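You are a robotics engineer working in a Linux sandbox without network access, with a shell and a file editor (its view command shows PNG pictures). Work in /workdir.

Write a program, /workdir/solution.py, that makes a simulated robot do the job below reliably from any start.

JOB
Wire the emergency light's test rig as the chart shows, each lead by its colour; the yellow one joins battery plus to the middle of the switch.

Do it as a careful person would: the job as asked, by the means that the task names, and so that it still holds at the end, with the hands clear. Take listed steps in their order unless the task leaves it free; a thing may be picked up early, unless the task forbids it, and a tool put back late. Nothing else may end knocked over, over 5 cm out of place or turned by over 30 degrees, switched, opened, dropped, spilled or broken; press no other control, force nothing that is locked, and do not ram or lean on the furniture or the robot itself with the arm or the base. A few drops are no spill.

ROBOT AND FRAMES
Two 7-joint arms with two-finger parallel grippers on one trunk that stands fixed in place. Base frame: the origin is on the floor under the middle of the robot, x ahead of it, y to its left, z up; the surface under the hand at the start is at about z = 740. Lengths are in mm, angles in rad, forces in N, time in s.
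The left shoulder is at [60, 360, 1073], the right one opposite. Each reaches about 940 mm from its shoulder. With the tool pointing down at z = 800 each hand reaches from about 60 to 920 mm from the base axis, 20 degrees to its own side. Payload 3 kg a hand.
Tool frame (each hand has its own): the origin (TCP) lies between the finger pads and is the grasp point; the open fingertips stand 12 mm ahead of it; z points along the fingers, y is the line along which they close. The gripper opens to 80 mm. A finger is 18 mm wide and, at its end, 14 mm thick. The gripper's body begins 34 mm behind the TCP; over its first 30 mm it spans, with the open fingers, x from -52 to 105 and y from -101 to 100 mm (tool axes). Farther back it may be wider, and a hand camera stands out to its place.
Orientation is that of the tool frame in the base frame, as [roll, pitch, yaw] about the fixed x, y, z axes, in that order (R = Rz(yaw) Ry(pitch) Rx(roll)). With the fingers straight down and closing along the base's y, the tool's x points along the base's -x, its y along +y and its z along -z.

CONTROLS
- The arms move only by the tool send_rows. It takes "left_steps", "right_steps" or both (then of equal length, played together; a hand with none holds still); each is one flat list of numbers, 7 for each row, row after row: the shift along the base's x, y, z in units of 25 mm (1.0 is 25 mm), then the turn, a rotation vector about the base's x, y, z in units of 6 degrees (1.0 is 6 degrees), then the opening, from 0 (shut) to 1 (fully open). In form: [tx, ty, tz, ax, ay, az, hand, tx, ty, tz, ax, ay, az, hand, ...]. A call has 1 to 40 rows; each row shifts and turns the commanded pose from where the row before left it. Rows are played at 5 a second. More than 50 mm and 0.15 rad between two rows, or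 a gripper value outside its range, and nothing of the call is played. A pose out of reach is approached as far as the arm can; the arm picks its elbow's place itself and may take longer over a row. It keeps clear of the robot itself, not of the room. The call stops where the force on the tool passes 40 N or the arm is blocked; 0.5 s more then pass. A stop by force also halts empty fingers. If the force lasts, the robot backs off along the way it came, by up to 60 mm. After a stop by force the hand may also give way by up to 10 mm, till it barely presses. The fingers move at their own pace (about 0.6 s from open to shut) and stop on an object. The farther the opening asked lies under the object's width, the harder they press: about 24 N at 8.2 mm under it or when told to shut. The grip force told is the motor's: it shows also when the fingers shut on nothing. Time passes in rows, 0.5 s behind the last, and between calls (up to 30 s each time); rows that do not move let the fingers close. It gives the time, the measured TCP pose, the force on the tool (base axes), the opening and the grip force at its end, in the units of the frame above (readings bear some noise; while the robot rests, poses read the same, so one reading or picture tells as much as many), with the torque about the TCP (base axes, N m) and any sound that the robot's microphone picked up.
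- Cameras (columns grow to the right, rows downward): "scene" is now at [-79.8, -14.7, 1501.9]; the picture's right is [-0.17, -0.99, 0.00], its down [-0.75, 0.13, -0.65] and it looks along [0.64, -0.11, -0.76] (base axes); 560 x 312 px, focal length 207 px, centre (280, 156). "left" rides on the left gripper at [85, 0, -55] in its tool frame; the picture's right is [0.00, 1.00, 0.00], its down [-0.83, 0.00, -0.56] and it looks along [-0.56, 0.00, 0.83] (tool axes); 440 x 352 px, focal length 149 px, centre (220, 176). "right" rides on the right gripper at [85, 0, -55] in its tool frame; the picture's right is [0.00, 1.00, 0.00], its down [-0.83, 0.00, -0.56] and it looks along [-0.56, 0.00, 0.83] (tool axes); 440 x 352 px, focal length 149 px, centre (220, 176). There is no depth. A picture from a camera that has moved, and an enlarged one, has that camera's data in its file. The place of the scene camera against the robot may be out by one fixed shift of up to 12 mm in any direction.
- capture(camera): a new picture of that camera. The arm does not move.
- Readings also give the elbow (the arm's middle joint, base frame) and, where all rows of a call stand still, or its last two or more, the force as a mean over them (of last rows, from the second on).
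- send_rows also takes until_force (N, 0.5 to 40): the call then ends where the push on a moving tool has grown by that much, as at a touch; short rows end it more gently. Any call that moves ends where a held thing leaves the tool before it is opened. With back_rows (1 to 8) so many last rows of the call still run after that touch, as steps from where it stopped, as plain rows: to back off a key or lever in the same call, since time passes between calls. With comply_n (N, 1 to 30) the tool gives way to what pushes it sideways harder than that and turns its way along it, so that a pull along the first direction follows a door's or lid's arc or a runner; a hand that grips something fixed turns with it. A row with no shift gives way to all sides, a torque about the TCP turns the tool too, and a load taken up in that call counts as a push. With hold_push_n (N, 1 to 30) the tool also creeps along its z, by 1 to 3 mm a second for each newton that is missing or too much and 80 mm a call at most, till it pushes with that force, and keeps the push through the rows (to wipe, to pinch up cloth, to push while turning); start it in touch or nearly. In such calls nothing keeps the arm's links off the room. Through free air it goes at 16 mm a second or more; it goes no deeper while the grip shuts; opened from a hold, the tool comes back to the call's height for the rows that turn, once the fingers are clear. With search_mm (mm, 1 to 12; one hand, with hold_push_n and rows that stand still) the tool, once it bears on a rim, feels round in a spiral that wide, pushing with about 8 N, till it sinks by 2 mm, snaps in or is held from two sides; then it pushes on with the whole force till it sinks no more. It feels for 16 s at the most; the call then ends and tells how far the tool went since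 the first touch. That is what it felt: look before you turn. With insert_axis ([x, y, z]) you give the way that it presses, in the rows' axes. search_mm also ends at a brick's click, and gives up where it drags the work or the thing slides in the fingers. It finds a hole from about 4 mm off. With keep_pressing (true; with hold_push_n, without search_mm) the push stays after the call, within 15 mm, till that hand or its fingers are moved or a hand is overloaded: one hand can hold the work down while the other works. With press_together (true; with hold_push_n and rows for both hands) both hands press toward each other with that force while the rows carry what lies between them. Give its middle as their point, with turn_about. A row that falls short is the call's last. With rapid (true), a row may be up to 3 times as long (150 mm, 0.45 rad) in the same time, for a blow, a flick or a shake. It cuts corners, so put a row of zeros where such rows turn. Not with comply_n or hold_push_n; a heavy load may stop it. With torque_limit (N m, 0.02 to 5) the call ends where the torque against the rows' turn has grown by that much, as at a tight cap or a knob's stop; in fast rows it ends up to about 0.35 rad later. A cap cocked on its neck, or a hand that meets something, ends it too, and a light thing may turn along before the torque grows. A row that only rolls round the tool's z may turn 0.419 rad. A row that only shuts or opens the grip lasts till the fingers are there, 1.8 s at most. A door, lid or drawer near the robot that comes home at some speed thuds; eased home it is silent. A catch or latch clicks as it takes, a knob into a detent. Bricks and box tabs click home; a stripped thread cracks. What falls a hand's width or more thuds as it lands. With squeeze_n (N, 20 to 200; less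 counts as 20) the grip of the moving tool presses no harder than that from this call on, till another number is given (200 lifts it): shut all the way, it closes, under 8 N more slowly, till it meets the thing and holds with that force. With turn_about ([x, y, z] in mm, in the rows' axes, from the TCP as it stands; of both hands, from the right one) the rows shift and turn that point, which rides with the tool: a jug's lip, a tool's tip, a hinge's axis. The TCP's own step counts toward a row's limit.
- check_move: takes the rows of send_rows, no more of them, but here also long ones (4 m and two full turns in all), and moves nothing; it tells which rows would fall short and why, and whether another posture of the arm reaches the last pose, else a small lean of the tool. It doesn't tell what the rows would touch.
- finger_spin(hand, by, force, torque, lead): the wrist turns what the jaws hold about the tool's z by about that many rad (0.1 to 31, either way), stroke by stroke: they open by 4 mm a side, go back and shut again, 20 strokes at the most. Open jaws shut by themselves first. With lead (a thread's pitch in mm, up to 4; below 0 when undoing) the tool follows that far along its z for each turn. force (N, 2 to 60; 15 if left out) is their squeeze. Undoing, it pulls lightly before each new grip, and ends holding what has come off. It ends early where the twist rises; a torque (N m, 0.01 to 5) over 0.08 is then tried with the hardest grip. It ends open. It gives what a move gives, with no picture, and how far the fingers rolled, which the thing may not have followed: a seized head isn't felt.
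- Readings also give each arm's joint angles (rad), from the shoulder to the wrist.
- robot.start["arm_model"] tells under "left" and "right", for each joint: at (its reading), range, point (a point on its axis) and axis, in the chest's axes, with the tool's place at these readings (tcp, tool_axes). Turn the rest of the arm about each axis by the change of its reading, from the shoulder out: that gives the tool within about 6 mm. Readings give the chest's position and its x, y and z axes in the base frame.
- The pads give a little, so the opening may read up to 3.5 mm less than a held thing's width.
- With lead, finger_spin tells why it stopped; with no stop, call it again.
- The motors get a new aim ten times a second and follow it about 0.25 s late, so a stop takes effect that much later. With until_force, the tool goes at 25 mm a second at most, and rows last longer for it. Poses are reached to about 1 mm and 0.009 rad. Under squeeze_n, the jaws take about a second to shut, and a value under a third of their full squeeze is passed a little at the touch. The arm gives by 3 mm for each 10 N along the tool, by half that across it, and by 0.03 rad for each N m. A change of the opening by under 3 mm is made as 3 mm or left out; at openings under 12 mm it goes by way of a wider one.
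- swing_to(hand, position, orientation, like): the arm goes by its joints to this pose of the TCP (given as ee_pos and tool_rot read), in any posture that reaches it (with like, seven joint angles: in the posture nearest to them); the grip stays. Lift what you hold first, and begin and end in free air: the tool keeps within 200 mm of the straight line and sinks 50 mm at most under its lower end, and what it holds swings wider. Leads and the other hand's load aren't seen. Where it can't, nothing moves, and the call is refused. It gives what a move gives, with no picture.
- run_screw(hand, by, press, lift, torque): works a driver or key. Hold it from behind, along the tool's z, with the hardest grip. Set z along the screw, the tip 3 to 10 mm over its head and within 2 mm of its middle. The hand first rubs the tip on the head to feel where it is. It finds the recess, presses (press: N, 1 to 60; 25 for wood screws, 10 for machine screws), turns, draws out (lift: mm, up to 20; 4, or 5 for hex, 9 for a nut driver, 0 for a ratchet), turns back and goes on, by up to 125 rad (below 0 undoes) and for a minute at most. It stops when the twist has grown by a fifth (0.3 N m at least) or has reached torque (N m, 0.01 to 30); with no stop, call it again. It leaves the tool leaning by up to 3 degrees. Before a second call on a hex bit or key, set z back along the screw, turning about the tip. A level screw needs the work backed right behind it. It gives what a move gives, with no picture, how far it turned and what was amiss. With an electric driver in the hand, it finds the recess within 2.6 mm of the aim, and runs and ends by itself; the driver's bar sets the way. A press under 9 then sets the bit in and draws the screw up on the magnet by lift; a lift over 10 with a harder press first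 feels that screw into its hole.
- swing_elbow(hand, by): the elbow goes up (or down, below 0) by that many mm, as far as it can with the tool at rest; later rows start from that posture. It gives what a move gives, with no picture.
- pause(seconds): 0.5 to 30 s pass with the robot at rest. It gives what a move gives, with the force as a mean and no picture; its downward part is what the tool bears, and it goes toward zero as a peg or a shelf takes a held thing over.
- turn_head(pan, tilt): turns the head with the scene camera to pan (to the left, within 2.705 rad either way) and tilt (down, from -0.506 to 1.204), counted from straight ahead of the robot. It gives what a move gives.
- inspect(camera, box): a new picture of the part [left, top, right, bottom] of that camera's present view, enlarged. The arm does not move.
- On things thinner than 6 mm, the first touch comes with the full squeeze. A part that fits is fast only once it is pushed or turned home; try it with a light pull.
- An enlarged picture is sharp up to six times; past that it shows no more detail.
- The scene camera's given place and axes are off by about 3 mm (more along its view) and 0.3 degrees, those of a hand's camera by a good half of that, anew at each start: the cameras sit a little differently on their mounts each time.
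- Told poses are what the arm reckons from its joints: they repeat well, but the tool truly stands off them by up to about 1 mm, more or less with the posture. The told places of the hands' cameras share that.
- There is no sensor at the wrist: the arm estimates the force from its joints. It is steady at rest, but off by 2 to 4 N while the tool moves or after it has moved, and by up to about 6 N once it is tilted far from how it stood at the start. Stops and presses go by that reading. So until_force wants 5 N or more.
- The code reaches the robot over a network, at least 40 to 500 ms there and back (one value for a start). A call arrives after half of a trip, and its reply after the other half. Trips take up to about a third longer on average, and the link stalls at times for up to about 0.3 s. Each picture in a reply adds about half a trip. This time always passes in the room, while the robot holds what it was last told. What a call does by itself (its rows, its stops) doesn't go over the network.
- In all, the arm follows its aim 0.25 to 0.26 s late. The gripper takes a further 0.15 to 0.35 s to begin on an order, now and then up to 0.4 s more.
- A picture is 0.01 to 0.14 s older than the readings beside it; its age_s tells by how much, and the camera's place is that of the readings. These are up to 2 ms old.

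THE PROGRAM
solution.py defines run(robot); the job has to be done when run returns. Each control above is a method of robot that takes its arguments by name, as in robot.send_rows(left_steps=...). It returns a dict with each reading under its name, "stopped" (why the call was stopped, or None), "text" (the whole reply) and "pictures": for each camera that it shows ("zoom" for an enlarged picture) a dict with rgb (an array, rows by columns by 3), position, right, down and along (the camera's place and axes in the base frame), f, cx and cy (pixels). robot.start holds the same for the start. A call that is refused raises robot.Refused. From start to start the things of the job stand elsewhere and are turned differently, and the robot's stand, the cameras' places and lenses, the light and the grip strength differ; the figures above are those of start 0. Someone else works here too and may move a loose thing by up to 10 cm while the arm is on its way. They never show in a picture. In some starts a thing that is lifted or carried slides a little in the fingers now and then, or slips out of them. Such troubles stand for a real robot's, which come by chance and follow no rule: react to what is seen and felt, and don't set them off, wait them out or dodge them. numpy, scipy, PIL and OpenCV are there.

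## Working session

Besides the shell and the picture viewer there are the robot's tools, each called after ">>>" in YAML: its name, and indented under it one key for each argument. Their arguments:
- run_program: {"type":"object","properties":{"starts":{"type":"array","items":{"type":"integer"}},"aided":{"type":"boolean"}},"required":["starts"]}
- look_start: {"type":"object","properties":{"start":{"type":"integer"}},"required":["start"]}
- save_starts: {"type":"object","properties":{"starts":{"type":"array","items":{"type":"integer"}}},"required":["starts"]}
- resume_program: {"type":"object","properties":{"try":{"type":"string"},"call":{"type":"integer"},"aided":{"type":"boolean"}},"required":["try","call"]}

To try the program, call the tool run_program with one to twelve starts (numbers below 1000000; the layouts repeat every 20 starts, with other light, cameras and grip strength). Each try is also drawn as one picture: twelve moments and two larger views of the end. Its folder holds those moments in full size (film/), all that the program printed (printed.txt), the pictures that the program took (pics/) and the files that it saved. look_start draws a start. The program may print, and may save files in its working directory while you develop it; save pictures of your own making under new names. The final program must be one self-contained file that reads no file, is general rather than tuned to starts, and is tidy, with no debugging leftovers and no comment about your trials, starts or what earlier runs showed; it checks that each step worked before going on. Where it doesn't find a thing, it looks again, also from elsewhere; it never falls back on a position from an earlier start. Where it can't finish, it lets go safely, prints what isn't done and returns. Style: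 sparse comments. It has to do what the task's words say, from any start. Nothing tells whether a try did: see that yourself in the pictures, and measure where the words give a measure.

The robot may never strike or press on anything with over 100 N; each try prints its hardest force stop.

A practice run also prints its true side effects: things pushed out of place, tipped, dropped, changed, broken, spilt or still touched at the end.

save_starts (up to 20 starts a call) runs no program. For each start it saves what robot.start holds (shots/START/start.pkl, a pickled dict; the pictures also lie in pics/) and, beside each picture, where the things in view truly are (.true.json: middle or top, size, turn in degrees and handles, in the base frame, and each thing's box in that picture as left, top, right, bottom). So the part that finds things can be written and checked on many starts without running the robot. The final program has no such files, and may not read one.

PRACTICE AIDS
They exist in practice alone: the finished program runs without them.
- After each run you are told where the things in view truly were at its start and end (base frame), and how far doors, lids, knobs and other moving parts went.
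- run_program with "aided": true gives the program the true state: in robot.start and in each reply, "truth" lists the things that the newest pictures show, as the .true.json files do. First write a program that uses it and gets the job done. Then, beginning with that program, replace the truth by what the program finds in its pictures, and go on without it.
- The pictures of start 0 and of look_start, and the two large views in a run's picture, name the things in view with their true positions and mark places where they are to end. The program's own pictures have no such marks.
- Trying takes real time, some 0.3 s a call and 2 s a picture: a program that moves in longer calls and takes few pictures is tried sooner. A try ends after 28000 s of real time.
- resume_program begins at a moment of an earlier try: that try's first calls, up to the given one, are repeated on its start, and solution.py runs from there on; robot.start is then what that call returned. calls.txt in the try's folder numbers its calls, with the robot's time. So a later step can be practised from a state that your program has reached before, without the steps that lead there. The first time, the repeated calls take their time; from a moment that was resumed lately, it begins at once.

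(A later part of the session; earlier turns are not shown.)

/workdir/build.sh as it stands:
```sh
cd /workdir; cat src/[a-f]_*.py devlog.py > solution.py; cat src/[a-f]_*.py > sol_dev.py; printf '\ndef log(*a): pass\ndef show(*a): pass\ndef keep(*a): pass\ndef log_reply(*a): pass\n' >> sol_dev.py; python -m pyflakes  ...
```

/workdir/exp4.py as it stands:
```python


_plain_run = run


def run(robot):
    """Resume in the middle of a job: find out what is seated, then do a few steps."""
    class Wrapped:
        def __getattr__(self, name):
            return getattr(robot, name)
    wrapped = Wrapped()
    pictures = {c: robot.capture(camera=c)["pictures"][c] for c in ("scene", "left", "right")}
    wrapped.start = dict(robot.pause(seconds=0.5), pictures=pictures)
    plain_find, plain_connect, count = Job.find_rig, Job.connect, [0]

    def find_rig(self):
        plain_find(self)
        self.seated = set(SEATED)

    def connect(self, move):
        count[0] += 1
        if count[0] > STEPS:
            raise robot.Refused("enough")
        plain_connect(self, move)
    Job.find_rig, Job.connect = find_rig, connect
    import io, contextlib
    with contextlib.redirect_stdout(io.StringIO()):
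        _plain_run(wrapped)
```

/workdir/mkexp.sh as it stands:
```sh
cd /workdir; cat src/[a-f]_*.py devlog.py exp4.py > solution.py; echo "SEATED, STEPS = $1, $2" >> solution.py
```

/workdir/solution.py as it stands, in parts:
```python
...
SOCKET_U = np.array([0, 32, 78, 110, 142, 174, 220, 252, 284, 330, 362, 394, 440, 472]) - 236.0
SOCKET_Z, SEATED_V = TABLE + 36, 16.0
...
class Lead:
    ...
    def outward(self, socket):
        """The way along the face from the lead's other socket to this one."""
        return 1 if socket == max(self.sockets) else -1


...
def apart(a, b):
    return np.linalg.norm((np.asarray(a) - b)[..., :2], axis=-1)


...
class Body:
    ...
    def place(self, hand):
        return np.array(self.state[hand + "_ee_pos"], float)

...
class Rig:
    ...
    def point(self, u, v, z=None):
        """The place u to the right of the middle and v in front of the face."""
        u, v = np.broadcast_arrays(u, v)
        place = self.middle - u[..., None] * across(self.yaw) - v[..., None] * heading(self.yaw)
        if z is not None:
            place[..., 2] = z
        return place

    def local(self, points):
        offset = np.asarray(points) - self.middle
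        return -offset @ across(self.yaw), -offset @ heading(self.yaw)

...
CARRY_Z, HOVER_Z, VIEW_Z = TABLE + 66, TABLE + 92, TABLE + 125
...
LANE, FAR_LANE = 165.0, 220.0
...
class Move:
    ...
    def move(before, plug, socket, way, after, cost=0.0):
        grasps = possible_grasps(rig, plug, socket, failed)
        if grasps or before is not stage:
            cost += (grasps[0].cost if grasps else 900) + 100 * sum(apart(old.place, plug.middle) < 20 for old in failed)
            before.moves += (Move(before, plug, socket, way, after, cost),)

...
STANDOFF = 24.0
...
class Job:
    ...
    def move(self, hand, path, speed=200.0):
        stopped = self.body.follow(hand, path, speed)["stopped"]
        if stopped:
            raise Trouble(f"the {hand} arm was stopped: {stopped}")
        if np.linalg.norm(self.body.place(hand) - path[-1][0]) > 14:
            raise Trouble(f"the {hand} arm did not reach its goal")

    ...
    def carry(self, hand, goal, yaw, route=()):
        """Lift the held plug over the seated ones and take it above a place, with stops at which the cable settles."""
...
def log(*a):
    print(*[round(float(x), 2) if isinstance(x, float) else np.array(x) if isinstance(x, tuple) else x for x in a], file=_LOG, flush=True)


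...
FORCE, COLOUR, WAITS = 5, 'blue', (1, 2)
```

```bash
cd /workdir && cat > exp8.py <<'EOF'


VARIANTS = {
    "now": [(-100, 145, 274), (-100, 145, 194), (-30, 145, 104), (50, 145, 34), (125, 145, 0), (40, 145, 0)],
    "low": [(-100, 145, 274), (-100, 145, 194), (-30, 145, 104), (50, 145, 34), (110, 150, -30), (40, 150, -30), (20, 135, 0)],
    "diag": [(-100, 145, 274), (-100, 145, 194), (-30, 145, 104), (50, 145, 34), (125, 145, 0)],
    "dip": [(-100, 145, 274), (-100, 145, 194), (-30, 145, 104), (40, 150, 20), (70, 155, -30), (60, 140, 0)],
    "short": [(-100, 145, 274), (-100, 145, 194), (-30, 145, 104), (10, 120, 34), (30, 90, 0)],
    "far": [(-110, 175, 274), (-110, 175, 194), (-50, 175, 104), (0, 165, 30), (20, 160, -30), (10, 135, 0)],
}


def _deliver(self, hand, lead, socket, way, ahead, below):
    rig, body, out = self.rig, self.body, lead.outward(socket)
    for _ in range(2):
        for name, legs in VARIANTS.items():
            u, v = rig.local(body.place(hand))
            route = [rig.point(u, max(v + 30, LANE), CARRY_Z + 274)] + [rig.point(SOCKET_U[socket] + out * a, b, CARRY_Z + h) for a, b, h in legs]
            self.carry(hand, rig.point(SOCKET_U[socket], ahead + STANDOFF), rig.yaw, route)
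            self.move(hand, [(rig.point(SOCKET_U[socket], ahead + STANDOFF, SOCKET_Z + below), rig.yaw)], 60)
            self.move(hand, [(rig.point(SOCKET_U[socket], ahead + 5, SOCKET_Z + below), rig.yaw)], 25)
            body.robot.pause(seconds=1.5)
            things = body.robot.capture(camera=hand).get("truth")
            things = things["things"] if isinstance(things, dict) else things
            here = body.place(hand)
            near = [t for t in things if t["name"] == lead.colour + " plug" and 20 < np.linalg.norm(np.array(t["centre"]) - here) and t["centre"][2] < 770]
            near = sorted(near, key=lambda t: apart(t["centre"], here))[:1]
            log("res", name, str([(round(-out * (rig.local(np.array(t["centre"]))[0] - SOCKET_U[socket])), round(rig.local(np.array(t["centre"]))[1]), round(t["centre"][2] - 746), round(t["yaw"] + 90)) for t in near]))
            self.move(hand, [(rig.point(SOCKET_U[socket], ahead + STANDOFF, SOCKET_Z + below), rig.yaw)], 60)
    raise body.robot.Refused("enough")


Job.deliver = _deliver


def next_move(rig, stages, setbacks):
    stage = next(s for s in stages if FORCE in s.lead.sockets)
    return [m for m in stage.moves if m.socket == FORCE and m.way == "lifted"][0]
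EOF
sh mkexp.sh "[0,1,2,3]" 1; cat exp8.py >> solution.py; echo "FORCE = 5" >> solution.py; grep '^==' runs/026_start103/log.txt | head -1;  grep '^==' runs/027_start114/log.txt | sed -n 9p; awk '$2>279 && $2<284' runs/027_start114/calls.txt
```

```text
== 10.7 purple 8 [54.32 63.35] yaw -0.39 LIFT
== 283.7 black 11 [159.59 177.01] yaw 0.37 
161 280.6 s send_rows
162 283.7 s send_rows
163 283.9 s inspect
```

>>> resume_program:
  try: "036_start50"
  call: 77
  aided: true

```text
start 50: the program ran to its end; ended at 435 s after 190 calls; force stops 0; side effects: none; picture: runs/040_start50/film.png
truly, at the start (base frame, mm): white patch lead middle [367.0, 382.0, 742.0]; white plug middle [452.0, 451.0, 746.0], turned -64.0 degrees; white plug middle [473.0, 408.0, 746.0], turned -64.0 degrees; red patch lead middle [460.0, 320.0, 743.0]; red plug middle [532.0, 339.0, 746.0], turned -94.0 degrees; red plug middle [529.0, 291.0, 746.0], turned -94.0 degrees; black patch lead middle [460.0, 215.0, 743.0]; black plug middle [537.0, 235.0, 746.0], turned -93.0 degrees; black plug middle [534.0, 187.0, 746.0], turned -93.0 degrees; blue patch lead middle [468.0, 51.0, 743.0]; blue plug middle [524.0, 46.0, 746.0], turned -91.0 degrees; blue plug middle [523.0, -3.0, 746.0], turned -91.0 degrees; purple patch lead middle [372.0, 35.0, 743.0]; purple plug middle [446.0, 42.0, 746.0], turned -103.0 degrees; purple plug middle [435.0, -4.0, 746.0], turned -103.0 degrees; black patch lead middle [466.0, -96.0, 743.0]
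truly, at the end (base frame, mm): white patch lead middle [367.0, 382.0, 742.0]; red patch lead middle [503.0, 300.0, 770.0]; red plug middle [573.0, 324.0, 776.0], turned -90.0 degrees; red plug middle [573.0, 278.0, 776.0], turned -90.0 degrees; black patch lead middle [502.0, 301.0, 765.0]; black plug middle [573.0, 356.0, 776.0], turned -90.0 degrees; black plug middle [573.0, 246.0, 776.0], turned -90.0 degrees; blue patch lead middle [448.0, 178.0, 745.0]; blue plug middle [541.0, 169.0, 749.0], turned -93.0 degrees; blue plug middle [389.0, 100.0, 746.0], turned -178.0 degrees; purple patch lead middle [371.0, 34.0, 743.0]; purple plug middle [444.0, 36.0, 746.0], turned -107.0 degrees; purple plug middle [435.0, -4.0, 746.0], turned -103.0 degrees; black patch lead middle [466.0, -96.0, 743.0]; black plug middle [536.0, -68.0, 746.0], turned -87.0 degrees; black plug middle [538.0, -116.0, 746.0], turned -87.0 degrees
```

```bash
cd /workdir && grep '^res\|^TROU' runs/040_start50/log.txt | sort -s -k2,2 | paste - -; sh mkexp.sh "[]" 1; cat exp8.py >> solution.py; echo "FORCE = 8" >> solution.py
```

```text
res diag [(83, 75, 0, -19)]	res diag [(10, 195, 0, 270)]
res dip [(48, 164, 0, -61)]	res dip [(52, 163, 0, -57)]
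res far [(86, 185, 0, -85)]	res far [(82, 200, 0, 265)]
res low [(33, 25, 0, 29)]	res low [(48, 194, 0, -83)]
res now [(31, 25, 0, 27)]	res now [(29, 185, 0, -77)]
res short [(54, 188, 0, -81)]	res short [(32, 60, 0, 33)]
```

>>> resume_program:
  try: "026_start103"
  call: 1
  aided: true

```text
start 103: the program ran to its end; ended at 289 s after 190 calls; force stops 0; side effects: none; picture: runs/041_start103/film.png
truly, at the start (base frame, mm): white patch lead middle [398.0, 453.0, 742.0]; white plug middle [501.0, 416.0, 746.0], turned -123.0 degrees; white plug middle [475.0, 376.0, 746.0], turned -123.0 degrees; red patch lead middle [302.0, 357.0, 743.0]; red plug middle [376.0, 370.0, 746.0], turned -99.0 degrees; red plug middle [369.0, 323.0, 746.0], turned -99.0 degrees; black patch lead middle [360.0, 295.0, 743.0]; black plug middle [441.0, 288.0, 746.0], turned -119.0 degrees; black plug middle [418.0, 246.0, 746.0], turned -119.0 degrees; blue patch lead middle [385.0, 130.0, 743.0]; blue plug middle [446.0, 172.0, 746.0], turned -74.0 degrees; blue plug middle [460.0, 126.0, 746.0], turned -75.0 degrees; purple patch lead middle [400.0, 71.0, 743.0]; purple plug middle [475.0, 66.0, 746.0], turned -113.0 degrees; purple plug middle [456.0, 22.0, 746.0], turned -113.0 degrees; black patch lead middle [342.0, -101.0, 743.0]
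truly, at the end (base frame, mm): white patch lead middle [398.0, 453.0, 742.0]; red patch lead middle [302.0, 357.0, 743.0]; black patch lead middle [360.0, 295.0, 743.0]; blue patch lead middle [385.0, 130.0, 743.0]; blue plug middle [446.0, 172.0, 746.0], turned -74.0 degrees; blue plug middle [459.0, 126.0, 746.0], turned -75.0 degrees; purple patch lead middle [392.0, 56.0, 745.0]; purple plug middle [494.0, 57.0, 749.0], turned -96.0 degrees; purple plug middle [332.0, -30.0, 746.0], turned 155.0 degrees; black patch lead middle [342.0, -101.0, 743.0]; black plug middle [416.0, -94.0, 746.0], turned -103.0 degrees; black plug middle [405.0, -140.0, 746.0], turned -103.0 degrees; yellow patch lead middle [329.0, -269.0, 742.0]; yellow plug middle [414.0, -202.0, 746.0], turned -65.0 degrees; yellow plug middle [435.0, -245.0, 746.0], turned -65.0 degrees
```

```bash
cd /workdir && grep '^res\|^TROU' runs/041_start103/log.txt | sort -s -k2,2 | paste - -
```

```text
res diag [(43, 197, 0, 250)]	res diag [(39, 198, 0, 249)]
res dip [(76, 196, 0, 252)]	res dip [(74, 195, 0, 253)]
res far [(102, 204, 0, 241)]	res far [(101, 205, 0, 241)]
res low [(75, 199, 0, 251)]	res low [(73, 197, 0, 252)]
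res now [(123, 24, 0, -30)]	res now [(46, 200, 0, 247)]
res short [(97, 186, 0, 258)]	res short [(86, 191, 0, 255)]
```

```bash
cd /workdir && ls && sh build.sh && wc -l src/*.py devlog.py && cat src/f_job.py
```

```text
build.sh
dev.py
devlog.py
endm.py
ends.py
exp.py
exp2.py
exp3.py
exp4.py
exp5.py
exp6.py
exp7.py
exp8.py
legs.py
lib0.py
mkexp.sh
mont.py
multi.py
ov.py
pics
rep.py
runs
seq.py
shots
sol_dev.py
solution.py
solution_v011.py
src
src_v011
src_v013
src_v017
src_v026
src_v036
start0
t1.py
t10.py
t11.py
t12.py
t13.py
t14.py
t15.py
t16.py
t17.py
t18.py
t19.py
t2.py
t20.py
t21.py
t22.py
t23.py
t3.py
t4.py
t5.py
t6.py
t7.py
t8.py
t9.py
trail.py
  250 src/a_base.py
   96 src/b_rig.py
  186 src/c_plugs.py
  133 src/d_grasp.py
  117 src/e_order.py
  457 src/f_job.py
   34 devlog.py
 1273 total
PARK = {hand: np.array([400.0, 450.0 * SIDE[hand], 1100.0]) for hand in HANDS}
STANDOFF = 24.0
# The way down with a hanging lead: how far beyond the socket, and how far above the carrying height.
HOP = np.array([(-100, 274), (-100, 194), (-30, 104), (50, 34), (125, 0), (40, 0)], float)
MOST_SETBACKS = 12


class Job:
    def __init__(self, robot):
        self.body = Body(robot)
        self.rig = None
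        self.overview = None
        self.bench = {}
        self.posture = {}
        self.seated = set()
        self.stages = []
        self.failed = []
        self.missed = set()
        self.doubtful = []
        self.widths = {hand: [] for hand in HANDS}
        self.setbacks = {lead: 0 for lead in CHART}

    def move(self, hand, path, speed=200.0):
        stopped = self.body.follow(hand, path, speed)["stopped"]
        if stopped:
            raise Trouble(f"the {hand} arm was stopped: {stopped}")
        if np.linalg.norm(self.body.place(hand) - path[-1][0]) > 14:
            raise Trouble(f"the {hand} arm did not reach its goal")

    def holds(self, hand):
        return self.body.opening[hand] == 0 and 9.3 < self.body.width(hand) < 12.8

    def holds_alone(self, hand):
        """A cable that is caught as well makes the grip a little wider than it is on other plugs."""
        return self.holds(hand) and self.body.width(hand) < np.median(self.widths[hand] or np.inf) + 0.7

    def park(self):
        body, rows = self.body, {}
        for hand in HANDS:
            here = body.place(hand)
            if np.linalg.norm(here - PARK[hand]) > 15:
                rise = [(level(here, VIEW_Z), None)] if here[2] < VIEW_Z - 10 else []
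                rows[hand] = body.rows(hand, rise + [(PARK[hand], 0.0)], 240)
        if rows:
            body.play(rows)
        for hand in rows:
            joints, elbow = body.state[hand + "_joint angles"], np.array(body.state[hand + "_elbow"])
            first_joints, first_elbow = self.posture.setdefault(hand, (joints, elbow))
            if np.linalg.norm(elbow - first_elbow) > 70:
                body.take_posture(hand, first_joints)
                log("posture", elbow, first_elbow, body.state[hand + "_elbow"])

    # Looking

    def scene(self, at, width):
        """A scene picture that is about so many mm wide at a place."""
        lens = self.body.lens["scene"]
        return self.body.look("scene", at, max(1.0, lens.size[0] * np.linalg.norm(lens.eye - at) / (lens.f * width)))

    def find_rig(self):
        body = self.body
        body.opening = {hand: 24.0 for hand in HANDS}
        self.park()
        for head in (None, (0.0, 0.85), (0.25, 0.7), (-0.25, 1.0)):
            if head:
                body.turn_head(*head)
            whole = body.look("scene")
            guess = rough_rig(whole)
            seen = guess and fit_rig([self.scene(guess.middle, 700)], guess, 45)
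            if seen:
                break
        else:
            raise Trouble("the rig was not found")
        self.bench["scene"] = bench_tint(whole, seen)
        guess = Rig(level(seen.middle, SOCKET_Z), seen.yaw)
        for v, z in ((60, 160), (85, 200), (35, 150)):
            body.play({hand: body.rows(hand, [(seen.point(-170 * SIDE[hand], v, TABLE + z), seen.yaw)], 240) for hand in HANDS})
            for hand in HANDS:
                body.centre_camera(hand)
                self.bench[hand] = bench_tint(body.look(hand), seen)
            fits = {hand: fit_rig([body.look(hand, seen.point(-120 * SIDE[hand], 0), 1.7)], guess, 45) for hand in HANDS}
            fits = {hand: fit for hand, fit in fits.items() if fit}
            if fits:
                break
        else:
            raise Trouble("the sockets were not found")
        middle = np.mean([fit.middle for fit in fits.values()], axis=0)
        self.rig = Rig(level(middle, SOCKET_Z), np.mean([fit.yaw for fit in fits.values()]))
        for hand, fit in fits.items():
            body.shift[hand][[0, 2]] = ((self.rig.middle - fit.middle) @ body.turn(hand))[[0, 2]]
        log("fits", self.rig.middle, body.shift)
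        body.shift["scene"] = self.rig.middle - seen.middle

    def plugs_in(self, sight, colour, near, reach):
        """The loose plugs that a sight shows, leaving out the rig itself."""
        return [plug for plug in find_plugs(sight, colour, near, reach) if not self.rig.covers(plug.middle)]

    def open_sockets(self, lead):
        return [k for k in lead.sockets if k not in self.seated]

    def sweep(self):
        """Sights of the whole bench from above, through the hands' cameras."""
        body, rig, sights = self.body, self.rig, []
        for u, v in ((330, 90), (140, 70)):
            places = {hand: within_reach(hand, rig.point(-u * SIDE[hand], v, TABLE + 210)) for hand in HANDS}
            body.play({hand: body.rows(hand, [(places[hand], rig.yaw)], 240) for hand in HANDS})
            for hand in HANDS:
                sights.append(Sight(body.look(hand, level(places[hand] - 80 * heading(rig.yaw), TABLE), 1.7), self.bench[hand]))
        self.park()
        return sights

    def survey(self, wanted):
        """Find how every lead lies. Where a wanted one is not seen from afar, look from above as well."""
        middle = self.rig.point(0, 120, TABLE)
        self.park()
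        self.overview = Sight(self.scene(middle, 1050), self.bench["scene"])
        loose = self.loose_plugs([self.overview], middle)
        if any(len(loose.get(lead, [])) < len(self.open_sockets(lead)) or self.setbacks[lead] > 1 for lead in wanted):
            log("sweep")
            loose = self.loose_plugs([self.overview] + self.sweep(), middle)
        show(self.overview, [plug for plugs in loose.values() for plug in plugs])
        self.stages = [self.stage(lead, loose.get(lead, [])) for lead in CHART]

    def loose_plugs(self, sights, middle):
        """The loose plugs of each lead, as far as they can be told."""
        found = {}
        for colour in TINTS:
            kin = [lead for lead in CHART if lead.colour == colour and self.open_sockets(lead)]
            count = sum(len(self.open_sockets(lead)) for lead in kin)
            plugs = [plug for sight in sights if kin for plug in self.plugs_in(sight, colour, middle, 560)]
            for plug in plugs:
                plug.misfit += 0.1 * sum(apart(plug.middle, place) < 15 for place in self.doubtful)
            plugs = distinct(plugs, 22)
            if len(kin) == 1:
                found[kin[0]] = plugs[:count]
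            elif kin and len(plugs) >= count - 1:
                found.update(self.share_out(kin, plugs[:count]))
        return found

    def cable_ends(self, plugs, sockets):
        return [plug.along(-PIN_TIP) for plug in plugs] + [self.rig.point(SOCKET_U[k], 45) for k in sockets]

    def share_out(self, kin, plugs):
        """Tell two leads of one colour apart by following their cables. One of the four ends may be hidden."""
        seated = [k for lead in kin for k in lead.sockets if k in self.seated]
        ends = self.cable_ends(plugs, seated)
        courses = trace_cables(self.overview, self.rig, kin[0].colour, ends)
        owner = {len(plugs) + n: next(lead for lead in kin if k in lead.sockets) for n, k in enumerate(seated)}
        options = []
        for first in itertools.combinations(range(4), 2):
            pairs = dict(zip(kin, (first, tuple(k for k in range(4) if k not in first))))
            if all(k in pairs[lead] for k, lead in owner.items()):
                toll = sum(courses[pair][0] for pair in pairs.values() if pair in courses)
                travel = sum(apart(end, self.rig.socket(lead.sockets[0]))
                             for lead, pair in pairs.items() for k, end in enumerate(ends) if k in pair)
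                options.append((toll + 0.05 * travel, pairs))
        pairs = min(options, key=lambda option: option[0])[1]
        return {lead: [plugs[k] for k in pair if k < len(plugs)] for lead, pair in pairs.items()}

    def stage(self, lead, plugs):
        seated = tuple(k for k in lead.sockets if k in self.seated)
        course = [np.empty((0, 3))] + [plug.along(np.arange(-PIN_TIP, PIN_TIP, 4)) for plug in plugs]
        if plugs and len(plugs) + len(seated) == 2:
            course.append(trace_cables(self.overview, self.rig, lead.colour, self.cable_ends(plugs, seated))[0, 1][1])
        return Stage(lead, seated, plugs, np.vstack(course))

    def loop_gap(self, lead, places):
        """How far places are from the other leads' loops."""
        return np.min([stage.loop_gap(self.rig, places) for stage in self.stages if stage.lead != lead], axis=0)

    def shows_plug(self, sight, lead, socket):
        barrel = self.rig.point(*np.meshgrid(SOCKET_U[socket] + np.arange(-3, 4.0), np.arange(13, 27.0)))
        log("socket", socket, float(sight.view.sample(barrel, sight.cover[lead.colour]).mean()))
        return sight.view.sample(barrel, sight.cover[lead.colour]).mean() > 0.3

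    def check_sockets(self):
        """Forget the sockets in which no plug of the right colour is seen, neither from afar nor from above."""
        self.park()
        halves = [Sight(self.scene(self.rig.point(u, 30), 420), self.bench["scene"]) for u in (-125, 125)]
        show(halves[0], [])
        show(halves[1], [])
        for lead in CHART:
            for socket in self.seated & set(lead.sockets):
                if not self.shows_plug(halves[int(SOCKET_U[socket] > 0)], lead, socket):
                    place = self.rig.point(SOCKET_U[socket], 20)
                    hand = best_hand(place)
                    self.move(hand, [(within_reach(hand, level(place, VIEW_Z + 20)), self.rig.yaw)], 240)
                    sight = Sight(self.body.look(hand, place, 2.4), self.bench[hand])
                    show(sight, [])
                    if not self.shows_plug(sight, lead, socket):
                        self.seated.remove(socket)
                    self.park()

    def close_look(self, hand, plug, place, yaw):
        """Look at a plug from a pose, and find it anew."""
        self.move(hand, [(within_reach(hand, place), yaw)], 240)
        sight = Sight(self.body.look(hand, plug.middle, 2.1), self.bench[hand])
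        found = self.plugs_in(sight, plug.colour, plug.middle, 35)
        show(sight, found)
        if not found:
            self.doubtful.append(plug.middle)
            raise Trouble(f"the {plug.colour} plug is no longer where it was")
        return sight, min(found, key=lambda p: p.misfit + 0.004 * apart(p.middle, plug.middle))

    def study(self, lead, plug, socket):
        """Measure a plug from its side and from behind, at the yaw of the grasp, and plan how to take it."""
        rig, last = self.rig, None
        for _ in range(3):
            grasps = possible_grasps(rig, plug, socket, self.failed)
            hand, yaw = (grasps[0].hand, grasps[0].yaw) if grasps else (best_hand(plug.middle), rig.yaw)
            if last and hand == last[0] and abs(yaw - last[1]) < 0.35:
                break
            if last and hand != last[0]:
                self.park()
            aside = across(yaw) * np.sign(across(yaw) @ (shoulder(hand) - plug.middle))
            if apart(plug.middle, shoulder(hand)) < NEAREST + 125:
                aside = -aside
            u, v = rig.local(plug.middle + 55 * aside + 60 * heading(yaw))
            side, plug = self.close_look(hand, plug, rig.point(u, max(v, 40 * abs(np.sin(yaw - rig.yaw)) - 10), VIEW_Z), yaw)
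            last = (hand, yaw)
        if not grasps:
            return plug, None
        rear, seen = self.close_look(hand, plug, level(plug.middle, HOVER_Z), yaw)
        plug = fit_plug([side, rear], replace(seen, middle=crossing([side.view, rear.view], [plug.middle, seen.middle])), True)
        if plug.misfit > 0.3 or not LYING - 6 < plug.middle[2] < TABLE + 60:
            raise Trouble(f"the {plug.colour} plug has moved")
        grasps = [g for g in possible_grasps(rig, plug, socket, self.failed, [hand]) if abs(g.yaw - yaw) < 1.2]
        return plug, plan_grasp(rig, [side, rear], plug, grasps, lambda places: self.loop_gap(lead, places), self.failed)

    # Handling

    def pick(self, grasp):
        """Take a plug and leave by the way in. Gives the place at which the fingers shut."""
        body, hand, landing = self.body, grasp.hand, grasp.landing()
        self.failed.append(grasp)
        body.opening[hand] = grasp.opening
        above = (level(landing, max(CARRY_Z, landing[2] + 35)), grasp.yaw)
        self.move(hand, [above, above, (landing + 24 * UP, grasp.yaw)], 90)
        if grasp.entry:
            body.go(hand, level(landing, max(landing[2], HIGH_GRASP_Z + 1)), grasp.yaw, 25, until_force=9)
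            log("landed", body.place(hand), body.force(hand), body.width(hand))
            if body.place(hand)[2] < landing[2] + 9:
                body.go(hand, level(grasp.place, body.place(hand)[2]), grasp.yaw, 25, until_force=9)
        if apart(body.place(hand), grasp.place) < 4:
            body.go(hand, grasp.place, grasp.yaw, 25, until_force=9)
        log("down", body.place(hand), body.force(hand), body.width(hand))
        if apart(body.place(hand), grasp.place) < 4 and body.place(hand)[2] < max(grasp.place[2], HIGH_GRASP_Z) + 1.5:
            body.grip(hand, 0.0)
            log("shut", body.place(hand), body.force(hand), body.width(hand))
        here = body.place(hand)
        if body.opening[hand] == 0 and not self.holds_alone(hand) and self.rig.covers(here, 40):
            # A plug that lies against the board cannot turn straight in the fingers.
            self.move(hand, [(here - 20 * heading(self.rig.yaw), None)], 30)
            log("drawn", body.width(hand))
        if not self.holds_alone(hand):
            body.grip(hand, grasp.opening)
        if grasp.entry:
            self.move(hand, [(body.place(hand) + 4 * UP, None), (level(landing, here[2] + 4), None)], 60)
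        if not self.holds(hand):
            raise Trouble("the fingers did not get hold of a plug alone")
        self.failed.pop()
        self.widths[hand].append(body.width(hand))
        return here

    def route(self, lead, socket, way, here):
        """Places to pass on the way to a socket, so that the lead's other plug comes to lie clear of the rig."""
        rig, (u, v), goal_u, outward = self.rig, self.rig.local(here), SOCKET_U[socket], lead.outward(socket)
        if self.seated & set(lead.sockets):
            return []
        if way == "lifted":
            aside, height = HOP.T * (1.3 if lead.long else 1.0)
            lane = LANE + (15 if lead.long else -20)
            return [rig.point(u, max(v + 30, LANE), CARRY_Z + height[0]), *rig.point(goal_u + outward * aside, lane, CARRY_Z + height)]
        if lead.long:
            far = goal_u + 100 * outward
            return list(rig.point([0.75 * u + 0.25 * far, far, goal_u], [FAR_LANE, FAR_LANE, LANE], CARRY_Z))
        if abs(goal_u - u) > 80:
            return list(rig.point([0.75 * u + 0.25 * goal_u, goal_u], max(v, LANE), CARRY_Z))
        return []

    def carry(self, hand, goal, yaw, route=()):
        """Lift the held plug over the seated ones and take it above a place, with stops at which the cable settles."""
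        here = self.body.place(hand)
        places = [within_reach(hand, place) for place in route] + [level(goal, CARRY_Z)]
        for leg in [(level(here, max(CARRY_Z, here[2] + 10)), None)] + [(place, yaw) for place in places]:
            self.move(hand, [leg], 95)
            if not self.holds(hand):
                raise Trouble("the plug slipped out of the fingers")

    def aim(self, hand, socket):
        """The socket's place along the face as this hand sees it."""
        view, u = self.body.look(hand, self.rig.socket(socket), 4), SOCKET_U[socket]
        rings = find_rings(view, self.rig, (u - 6, u + 6), 7)
        keep(view)
        log("ring", len(rings) and self.rig.local(view.on_level(rings[0], SOCKET_Z)), u)
        return self.rig.local(view.on_level(rings[0], SOCKET_Z))[0] if len(rings) else u

    def seat(self, hand, socket, ahead, below):
        """Push the held plug home. Its tip is so far ahead of the TCP and so far below it."""
        body, rig, height = self.body, self.rig, SOCKET_Z + below
        self.move(hand, [(rig.point(SOCKET_U[socket], ahead + STANDOFF, height), rig.yaw)], 60)
        u = self.aim(hand, socket)
        body.heard = body.heard.replace("snap", "")
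        body.go(hand, rig.point(u, ahead + 6, height), rig.yaw, 25, until_force=9)
        if rig.local(body.place(hand))[1] > ahead + 11:
            body.go(hand, rig.point(u, ahead + STANDOFF, height), None, 30)
            raise Trouble(f"something is in front of {SOCKETS[socket]}")
        if socket not in self.missed:
            body.go(hand, rig.point(u, ahead - 16, height), rig.yaw, 9, until_force=27)
            log("push", rig.local(body.place(hand)), body.place(hand)[2] - height, ahead, below, body.width(hand), body.force(hand))
        # A plug that sits far aslant in the fingers forces the hand down, and has to be taken anew.
        if "snap" not in body.heard and body.place(hand)[2] > height - 2:
            body.go(hand, rig.point(u, ahead + 6, height), rig.yaw, 30)
            body.play({hand: [[0] * 7] * 5}, hold_push_n=22, search_mm=6, insert_axis=heading(rig.yaw).tolist())
            log("felt", rig.local(body.place(hand)), body.place(hand)[2] - height, ahead, below, body.width(hand), body.force(hand))
        if "snap" not in body.heard:
            keep(body.look(hand, body.place(hand), 3))
            self.missed.add(socket)
            body.go(hand, rig.point(u, ahead + STANDOFF, height), None, 30)
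            raise Trouble(f"the plug did not go into {SOCKETS[socket]}")
        self.seated.add(socket)

    def free_spot(self, hand, lead, socket, nearest):
        """A clear place nearby from which a hand can take a plug to its socket."""
        rig, sight = self.rig, self.overview
        spots = rig.point(*np.meshgrid(np.arange(-380, 381, 10.0), np.arange(nearest, 206, 10.0)), TABLE).reshape(-1, 3)
        taker = hand if reaches(hand, rig.point(SOCKET_U[socket], 15)) else best_hand(rig.socket(socket))
        cost = 0.15 * apart(spots, self.body.place(hand)) + 150 * smooth_step(self.loop_gap(lead, spots), 45, 25)
        for user, margin in itertools.product((hand, taker), (-35, 35)):
            cost += 500 * ~reaches(user, spots + margin * unit(level(spots - shoulder(user), 0)))
        for k in set(lead.sockets) & self.seated:
            cost += 3 * np.maximum(0, apart(spots, rig.socket(k)) - (260 if lead.long else 175))
            # On the other side of its seated end, the cable would curl over the plug.
            side = np.sign(rig.local(self.body.place(hand))[0] - SOCKET_U[k])
            cost += 130 * smooth_step(side * (rig.local(spots)[0] - SOCKET_U[k]), 50, 20)
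        patch = lattice(0, heading(rig.yaw), across(rig.yaw), np.arange(-30, 31, 2.0), np.arange(-28, 29, 2.0)).reshape(-1, 3)
        others = np.maximum(sight.clutter - 0.7 * sight.cover[lead.colour], 0)
        cost += 600 * sight.view.sample(spots[:, None] + patch + 4 * UP, others).mean(axis=1)
        return spots[np.argmin(cost)]

    def set_down(self, hand, lead, socket, reverse=False, nearest=85):
        """Press the held plug on a clear place, pointing at the rig, so that it lies level. Gives the TCP's height over it."""
        body, spot = self.body, self.free_spot(hand, lead, socket, nearest)
        self.carry(hand, spot, wrist_yaw(hand, spot, self.rig.yaw + np.pi * reverse))
        self.move(hand, [(level(spot, GRASP_Z + 20), None)], 90)
        body.go(hand, level(spot, GRASP_Z - 7), None, 15, until_force=30)
        height = body.place(hand)[2] - LYING
        log("set down", self.rig.local(spot), height, body.force(hand))
        body.go(hand, body.place(hand) + 7 * UP, None, 30)
        log("eased", body.place(hand)[2] - LYING, body.force(hand))
        keep(body.look(hand, body.place(hand), 2.5))
        return height

    def let_go(self):
        body = self.body
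        for hand in HANDS:
            if body.opening[hand] == 0:
                body.grip(hand, 20.0)
        self.park()

    def deliver(self, hand, lead, socket, way, ahead, below):
        """Take the held plug to its socket and seat it, or else put it down."""
        try:
            route = self.route(lead, socket, way, self.body.place(hand))
            self.carry(hand, self.rig.point(SOCKET_U[socket], ahead + STANDOFF), self.rig.yaw, route)
            if "pop" in self.body.heard:
                raise Trouble("a plug was pulled out of its socket")
            self.seat(hand, socket, ahead, below)
        except Trouble as trouble:
            log("trouble", trouble)
            if self.holds(hand):
                self.set_down(hand, lead, socket)
            raise

    def connect(self, move):
        """Bring a plug to its socket, or to a better place from which to take it there."""
        lead, socket = move.before.lead, move.socket
        plug, grasp = self.study(lead, move.plug, socket)
        log("plug", np.array(self.rig.local(plug.middle)), plug.middle[2], "yaw", plug.yaw, "pitch", plug.pitch, "misfit", plug.misfit)
        if grasp is None:
            raise Trouble(f"the fingers cannot get at the {plug.colour} plug")
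        log("grasp", grasp.hand, grasp.place, grasp.yaw, "rev", grasp.reverse, "direct", grasp.direct, "cost", grasp.cost, "op", grasp.opening, "entry", grasp.entry)
        hand, shut_at = grasp.hand, self.pick(grasp)
        ahead, below = (plug.middle - shut_at) @ heading(plug.yaw) + PIN_TIP, shut_at[2] - LYING
        if move.way == "aside" or not grasp.direct:
            self.set_down(hand, lead, socket, grasp.reverse, LANE)
            return
        if not plug.lies_flat() or below > 9.5:
            below = self.set_down(hand, lead, socket)
        self.deliver(hand, lead, socket, move.way, ahead, below)

    def lay_anew(self, lead, socket):
        """Free a lead whose loose plug cannot be had: pull its other plug, lift it all and lay it down again."""
        body, rig = self.body, self.rig
        place = rig.point(SOCKET_U[socket], SEATED_V + 3, SOCKET_Z + GRASP_Z - LYING)
        hand = best_hand(place)
        self.move(hand, [(level(place, VIEW_Z), rig.yaw)], 240)
        shut_at = self.pick(Grasp(hand, place, rig.yaw, opening=20.0))
        self.move(hand, [(shut_at - 30 * heading(rig.yaw), None)], 30)
        self.seated.remove(socket)
        body.heard = ""
        log("pulled", body.width(hand), body.force(hand))
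        self.deliver(hand, lead, socket, "lifted", rig.local(shut_at)[1] - SEATED_V + PIN_TIP, shut_at[2] - SOCKET_Z)

    def attempt(self, lead, step, *arguments):
        """Try a step, and count a setback for its lead unless one more of its plugs is in afterwards."""
        before = len(self.open_sockets(lead))
        try:
            step(*arguments)
        except Trouble as trouble:
            log("TROUBLE", trouble)
        self.setbacks[lead] += len(self.open_sockets(lead)) >= before
        self.let_go()

    def advance(self, leads):
        """Look at the bench and take the next step with one of these leads."""
        self.survey(leads)
        waiting = sorted((stage for stage in self.stages if stage.lead in leads), key=lambda stage: self.setbacks[stage.lead])
        for stage in waiting:
            add_moves(self.rig, stage, self.failed)
            if stage.seated and (not stage.moves or self.setbacks[stage.lead] % 4 == 3):
                log("==", self.body.state["t"], stage.lead.colour, stage.seated[0], "[0 0] yaw 0 RELAY")
                self.attempt(stage.lead, self.lay_anew, stage.lead, stage.seated[0])
                return
        if any(stage.moves for stage in waiting):
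            move = next_move(self.rig, self.stages, self.setbacks)
            log("==", self.body.state["t"], move.plug.colour, move.socket, np.array(self.rig.local(move.plug.middle)), "yaw", move.plug.yaw, {"lifted": "LIFT", "aside": "ASIDE"}.get(move.way, ""))
            self.attempt(move.before.lead, self.connect, move)
            return
        log("NOT FOUND", leads)
        for lead in leads:
            self.setbacks[lead] += 4

    def wire(self):
        self.find_rig()
        while True:
            if "pop" in self.body.heard or len(self.seated) == len(SOCKETS):
                self.body.heard = ""
                self.check_sockets()
            leads = [lead for lead in CHART if self.open_sockets(lead) and self.setbacks[lead] < MOST_SETBACKS]
            if not leads:
                return
            # The long leads lie over the short ones, so they come last.
            self.advance([lead for lead in leads if not lead.long] or leads)


def run(robot):
    job = Job(robot)
    try:
        job.wire()
    except (Trouble, robot.Refused) as trouble:
        print(f"Stopped: {trouble}")
        job.let_go()
    for lead in CHART:
        for socket in job.open_sockets(lead):
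            print(f"Not done: the {lead.colour} lead is not plugged into {SOCKETS[socket]}.")
    log("END", len(job.seated), list(job.setbacks.values()))
```

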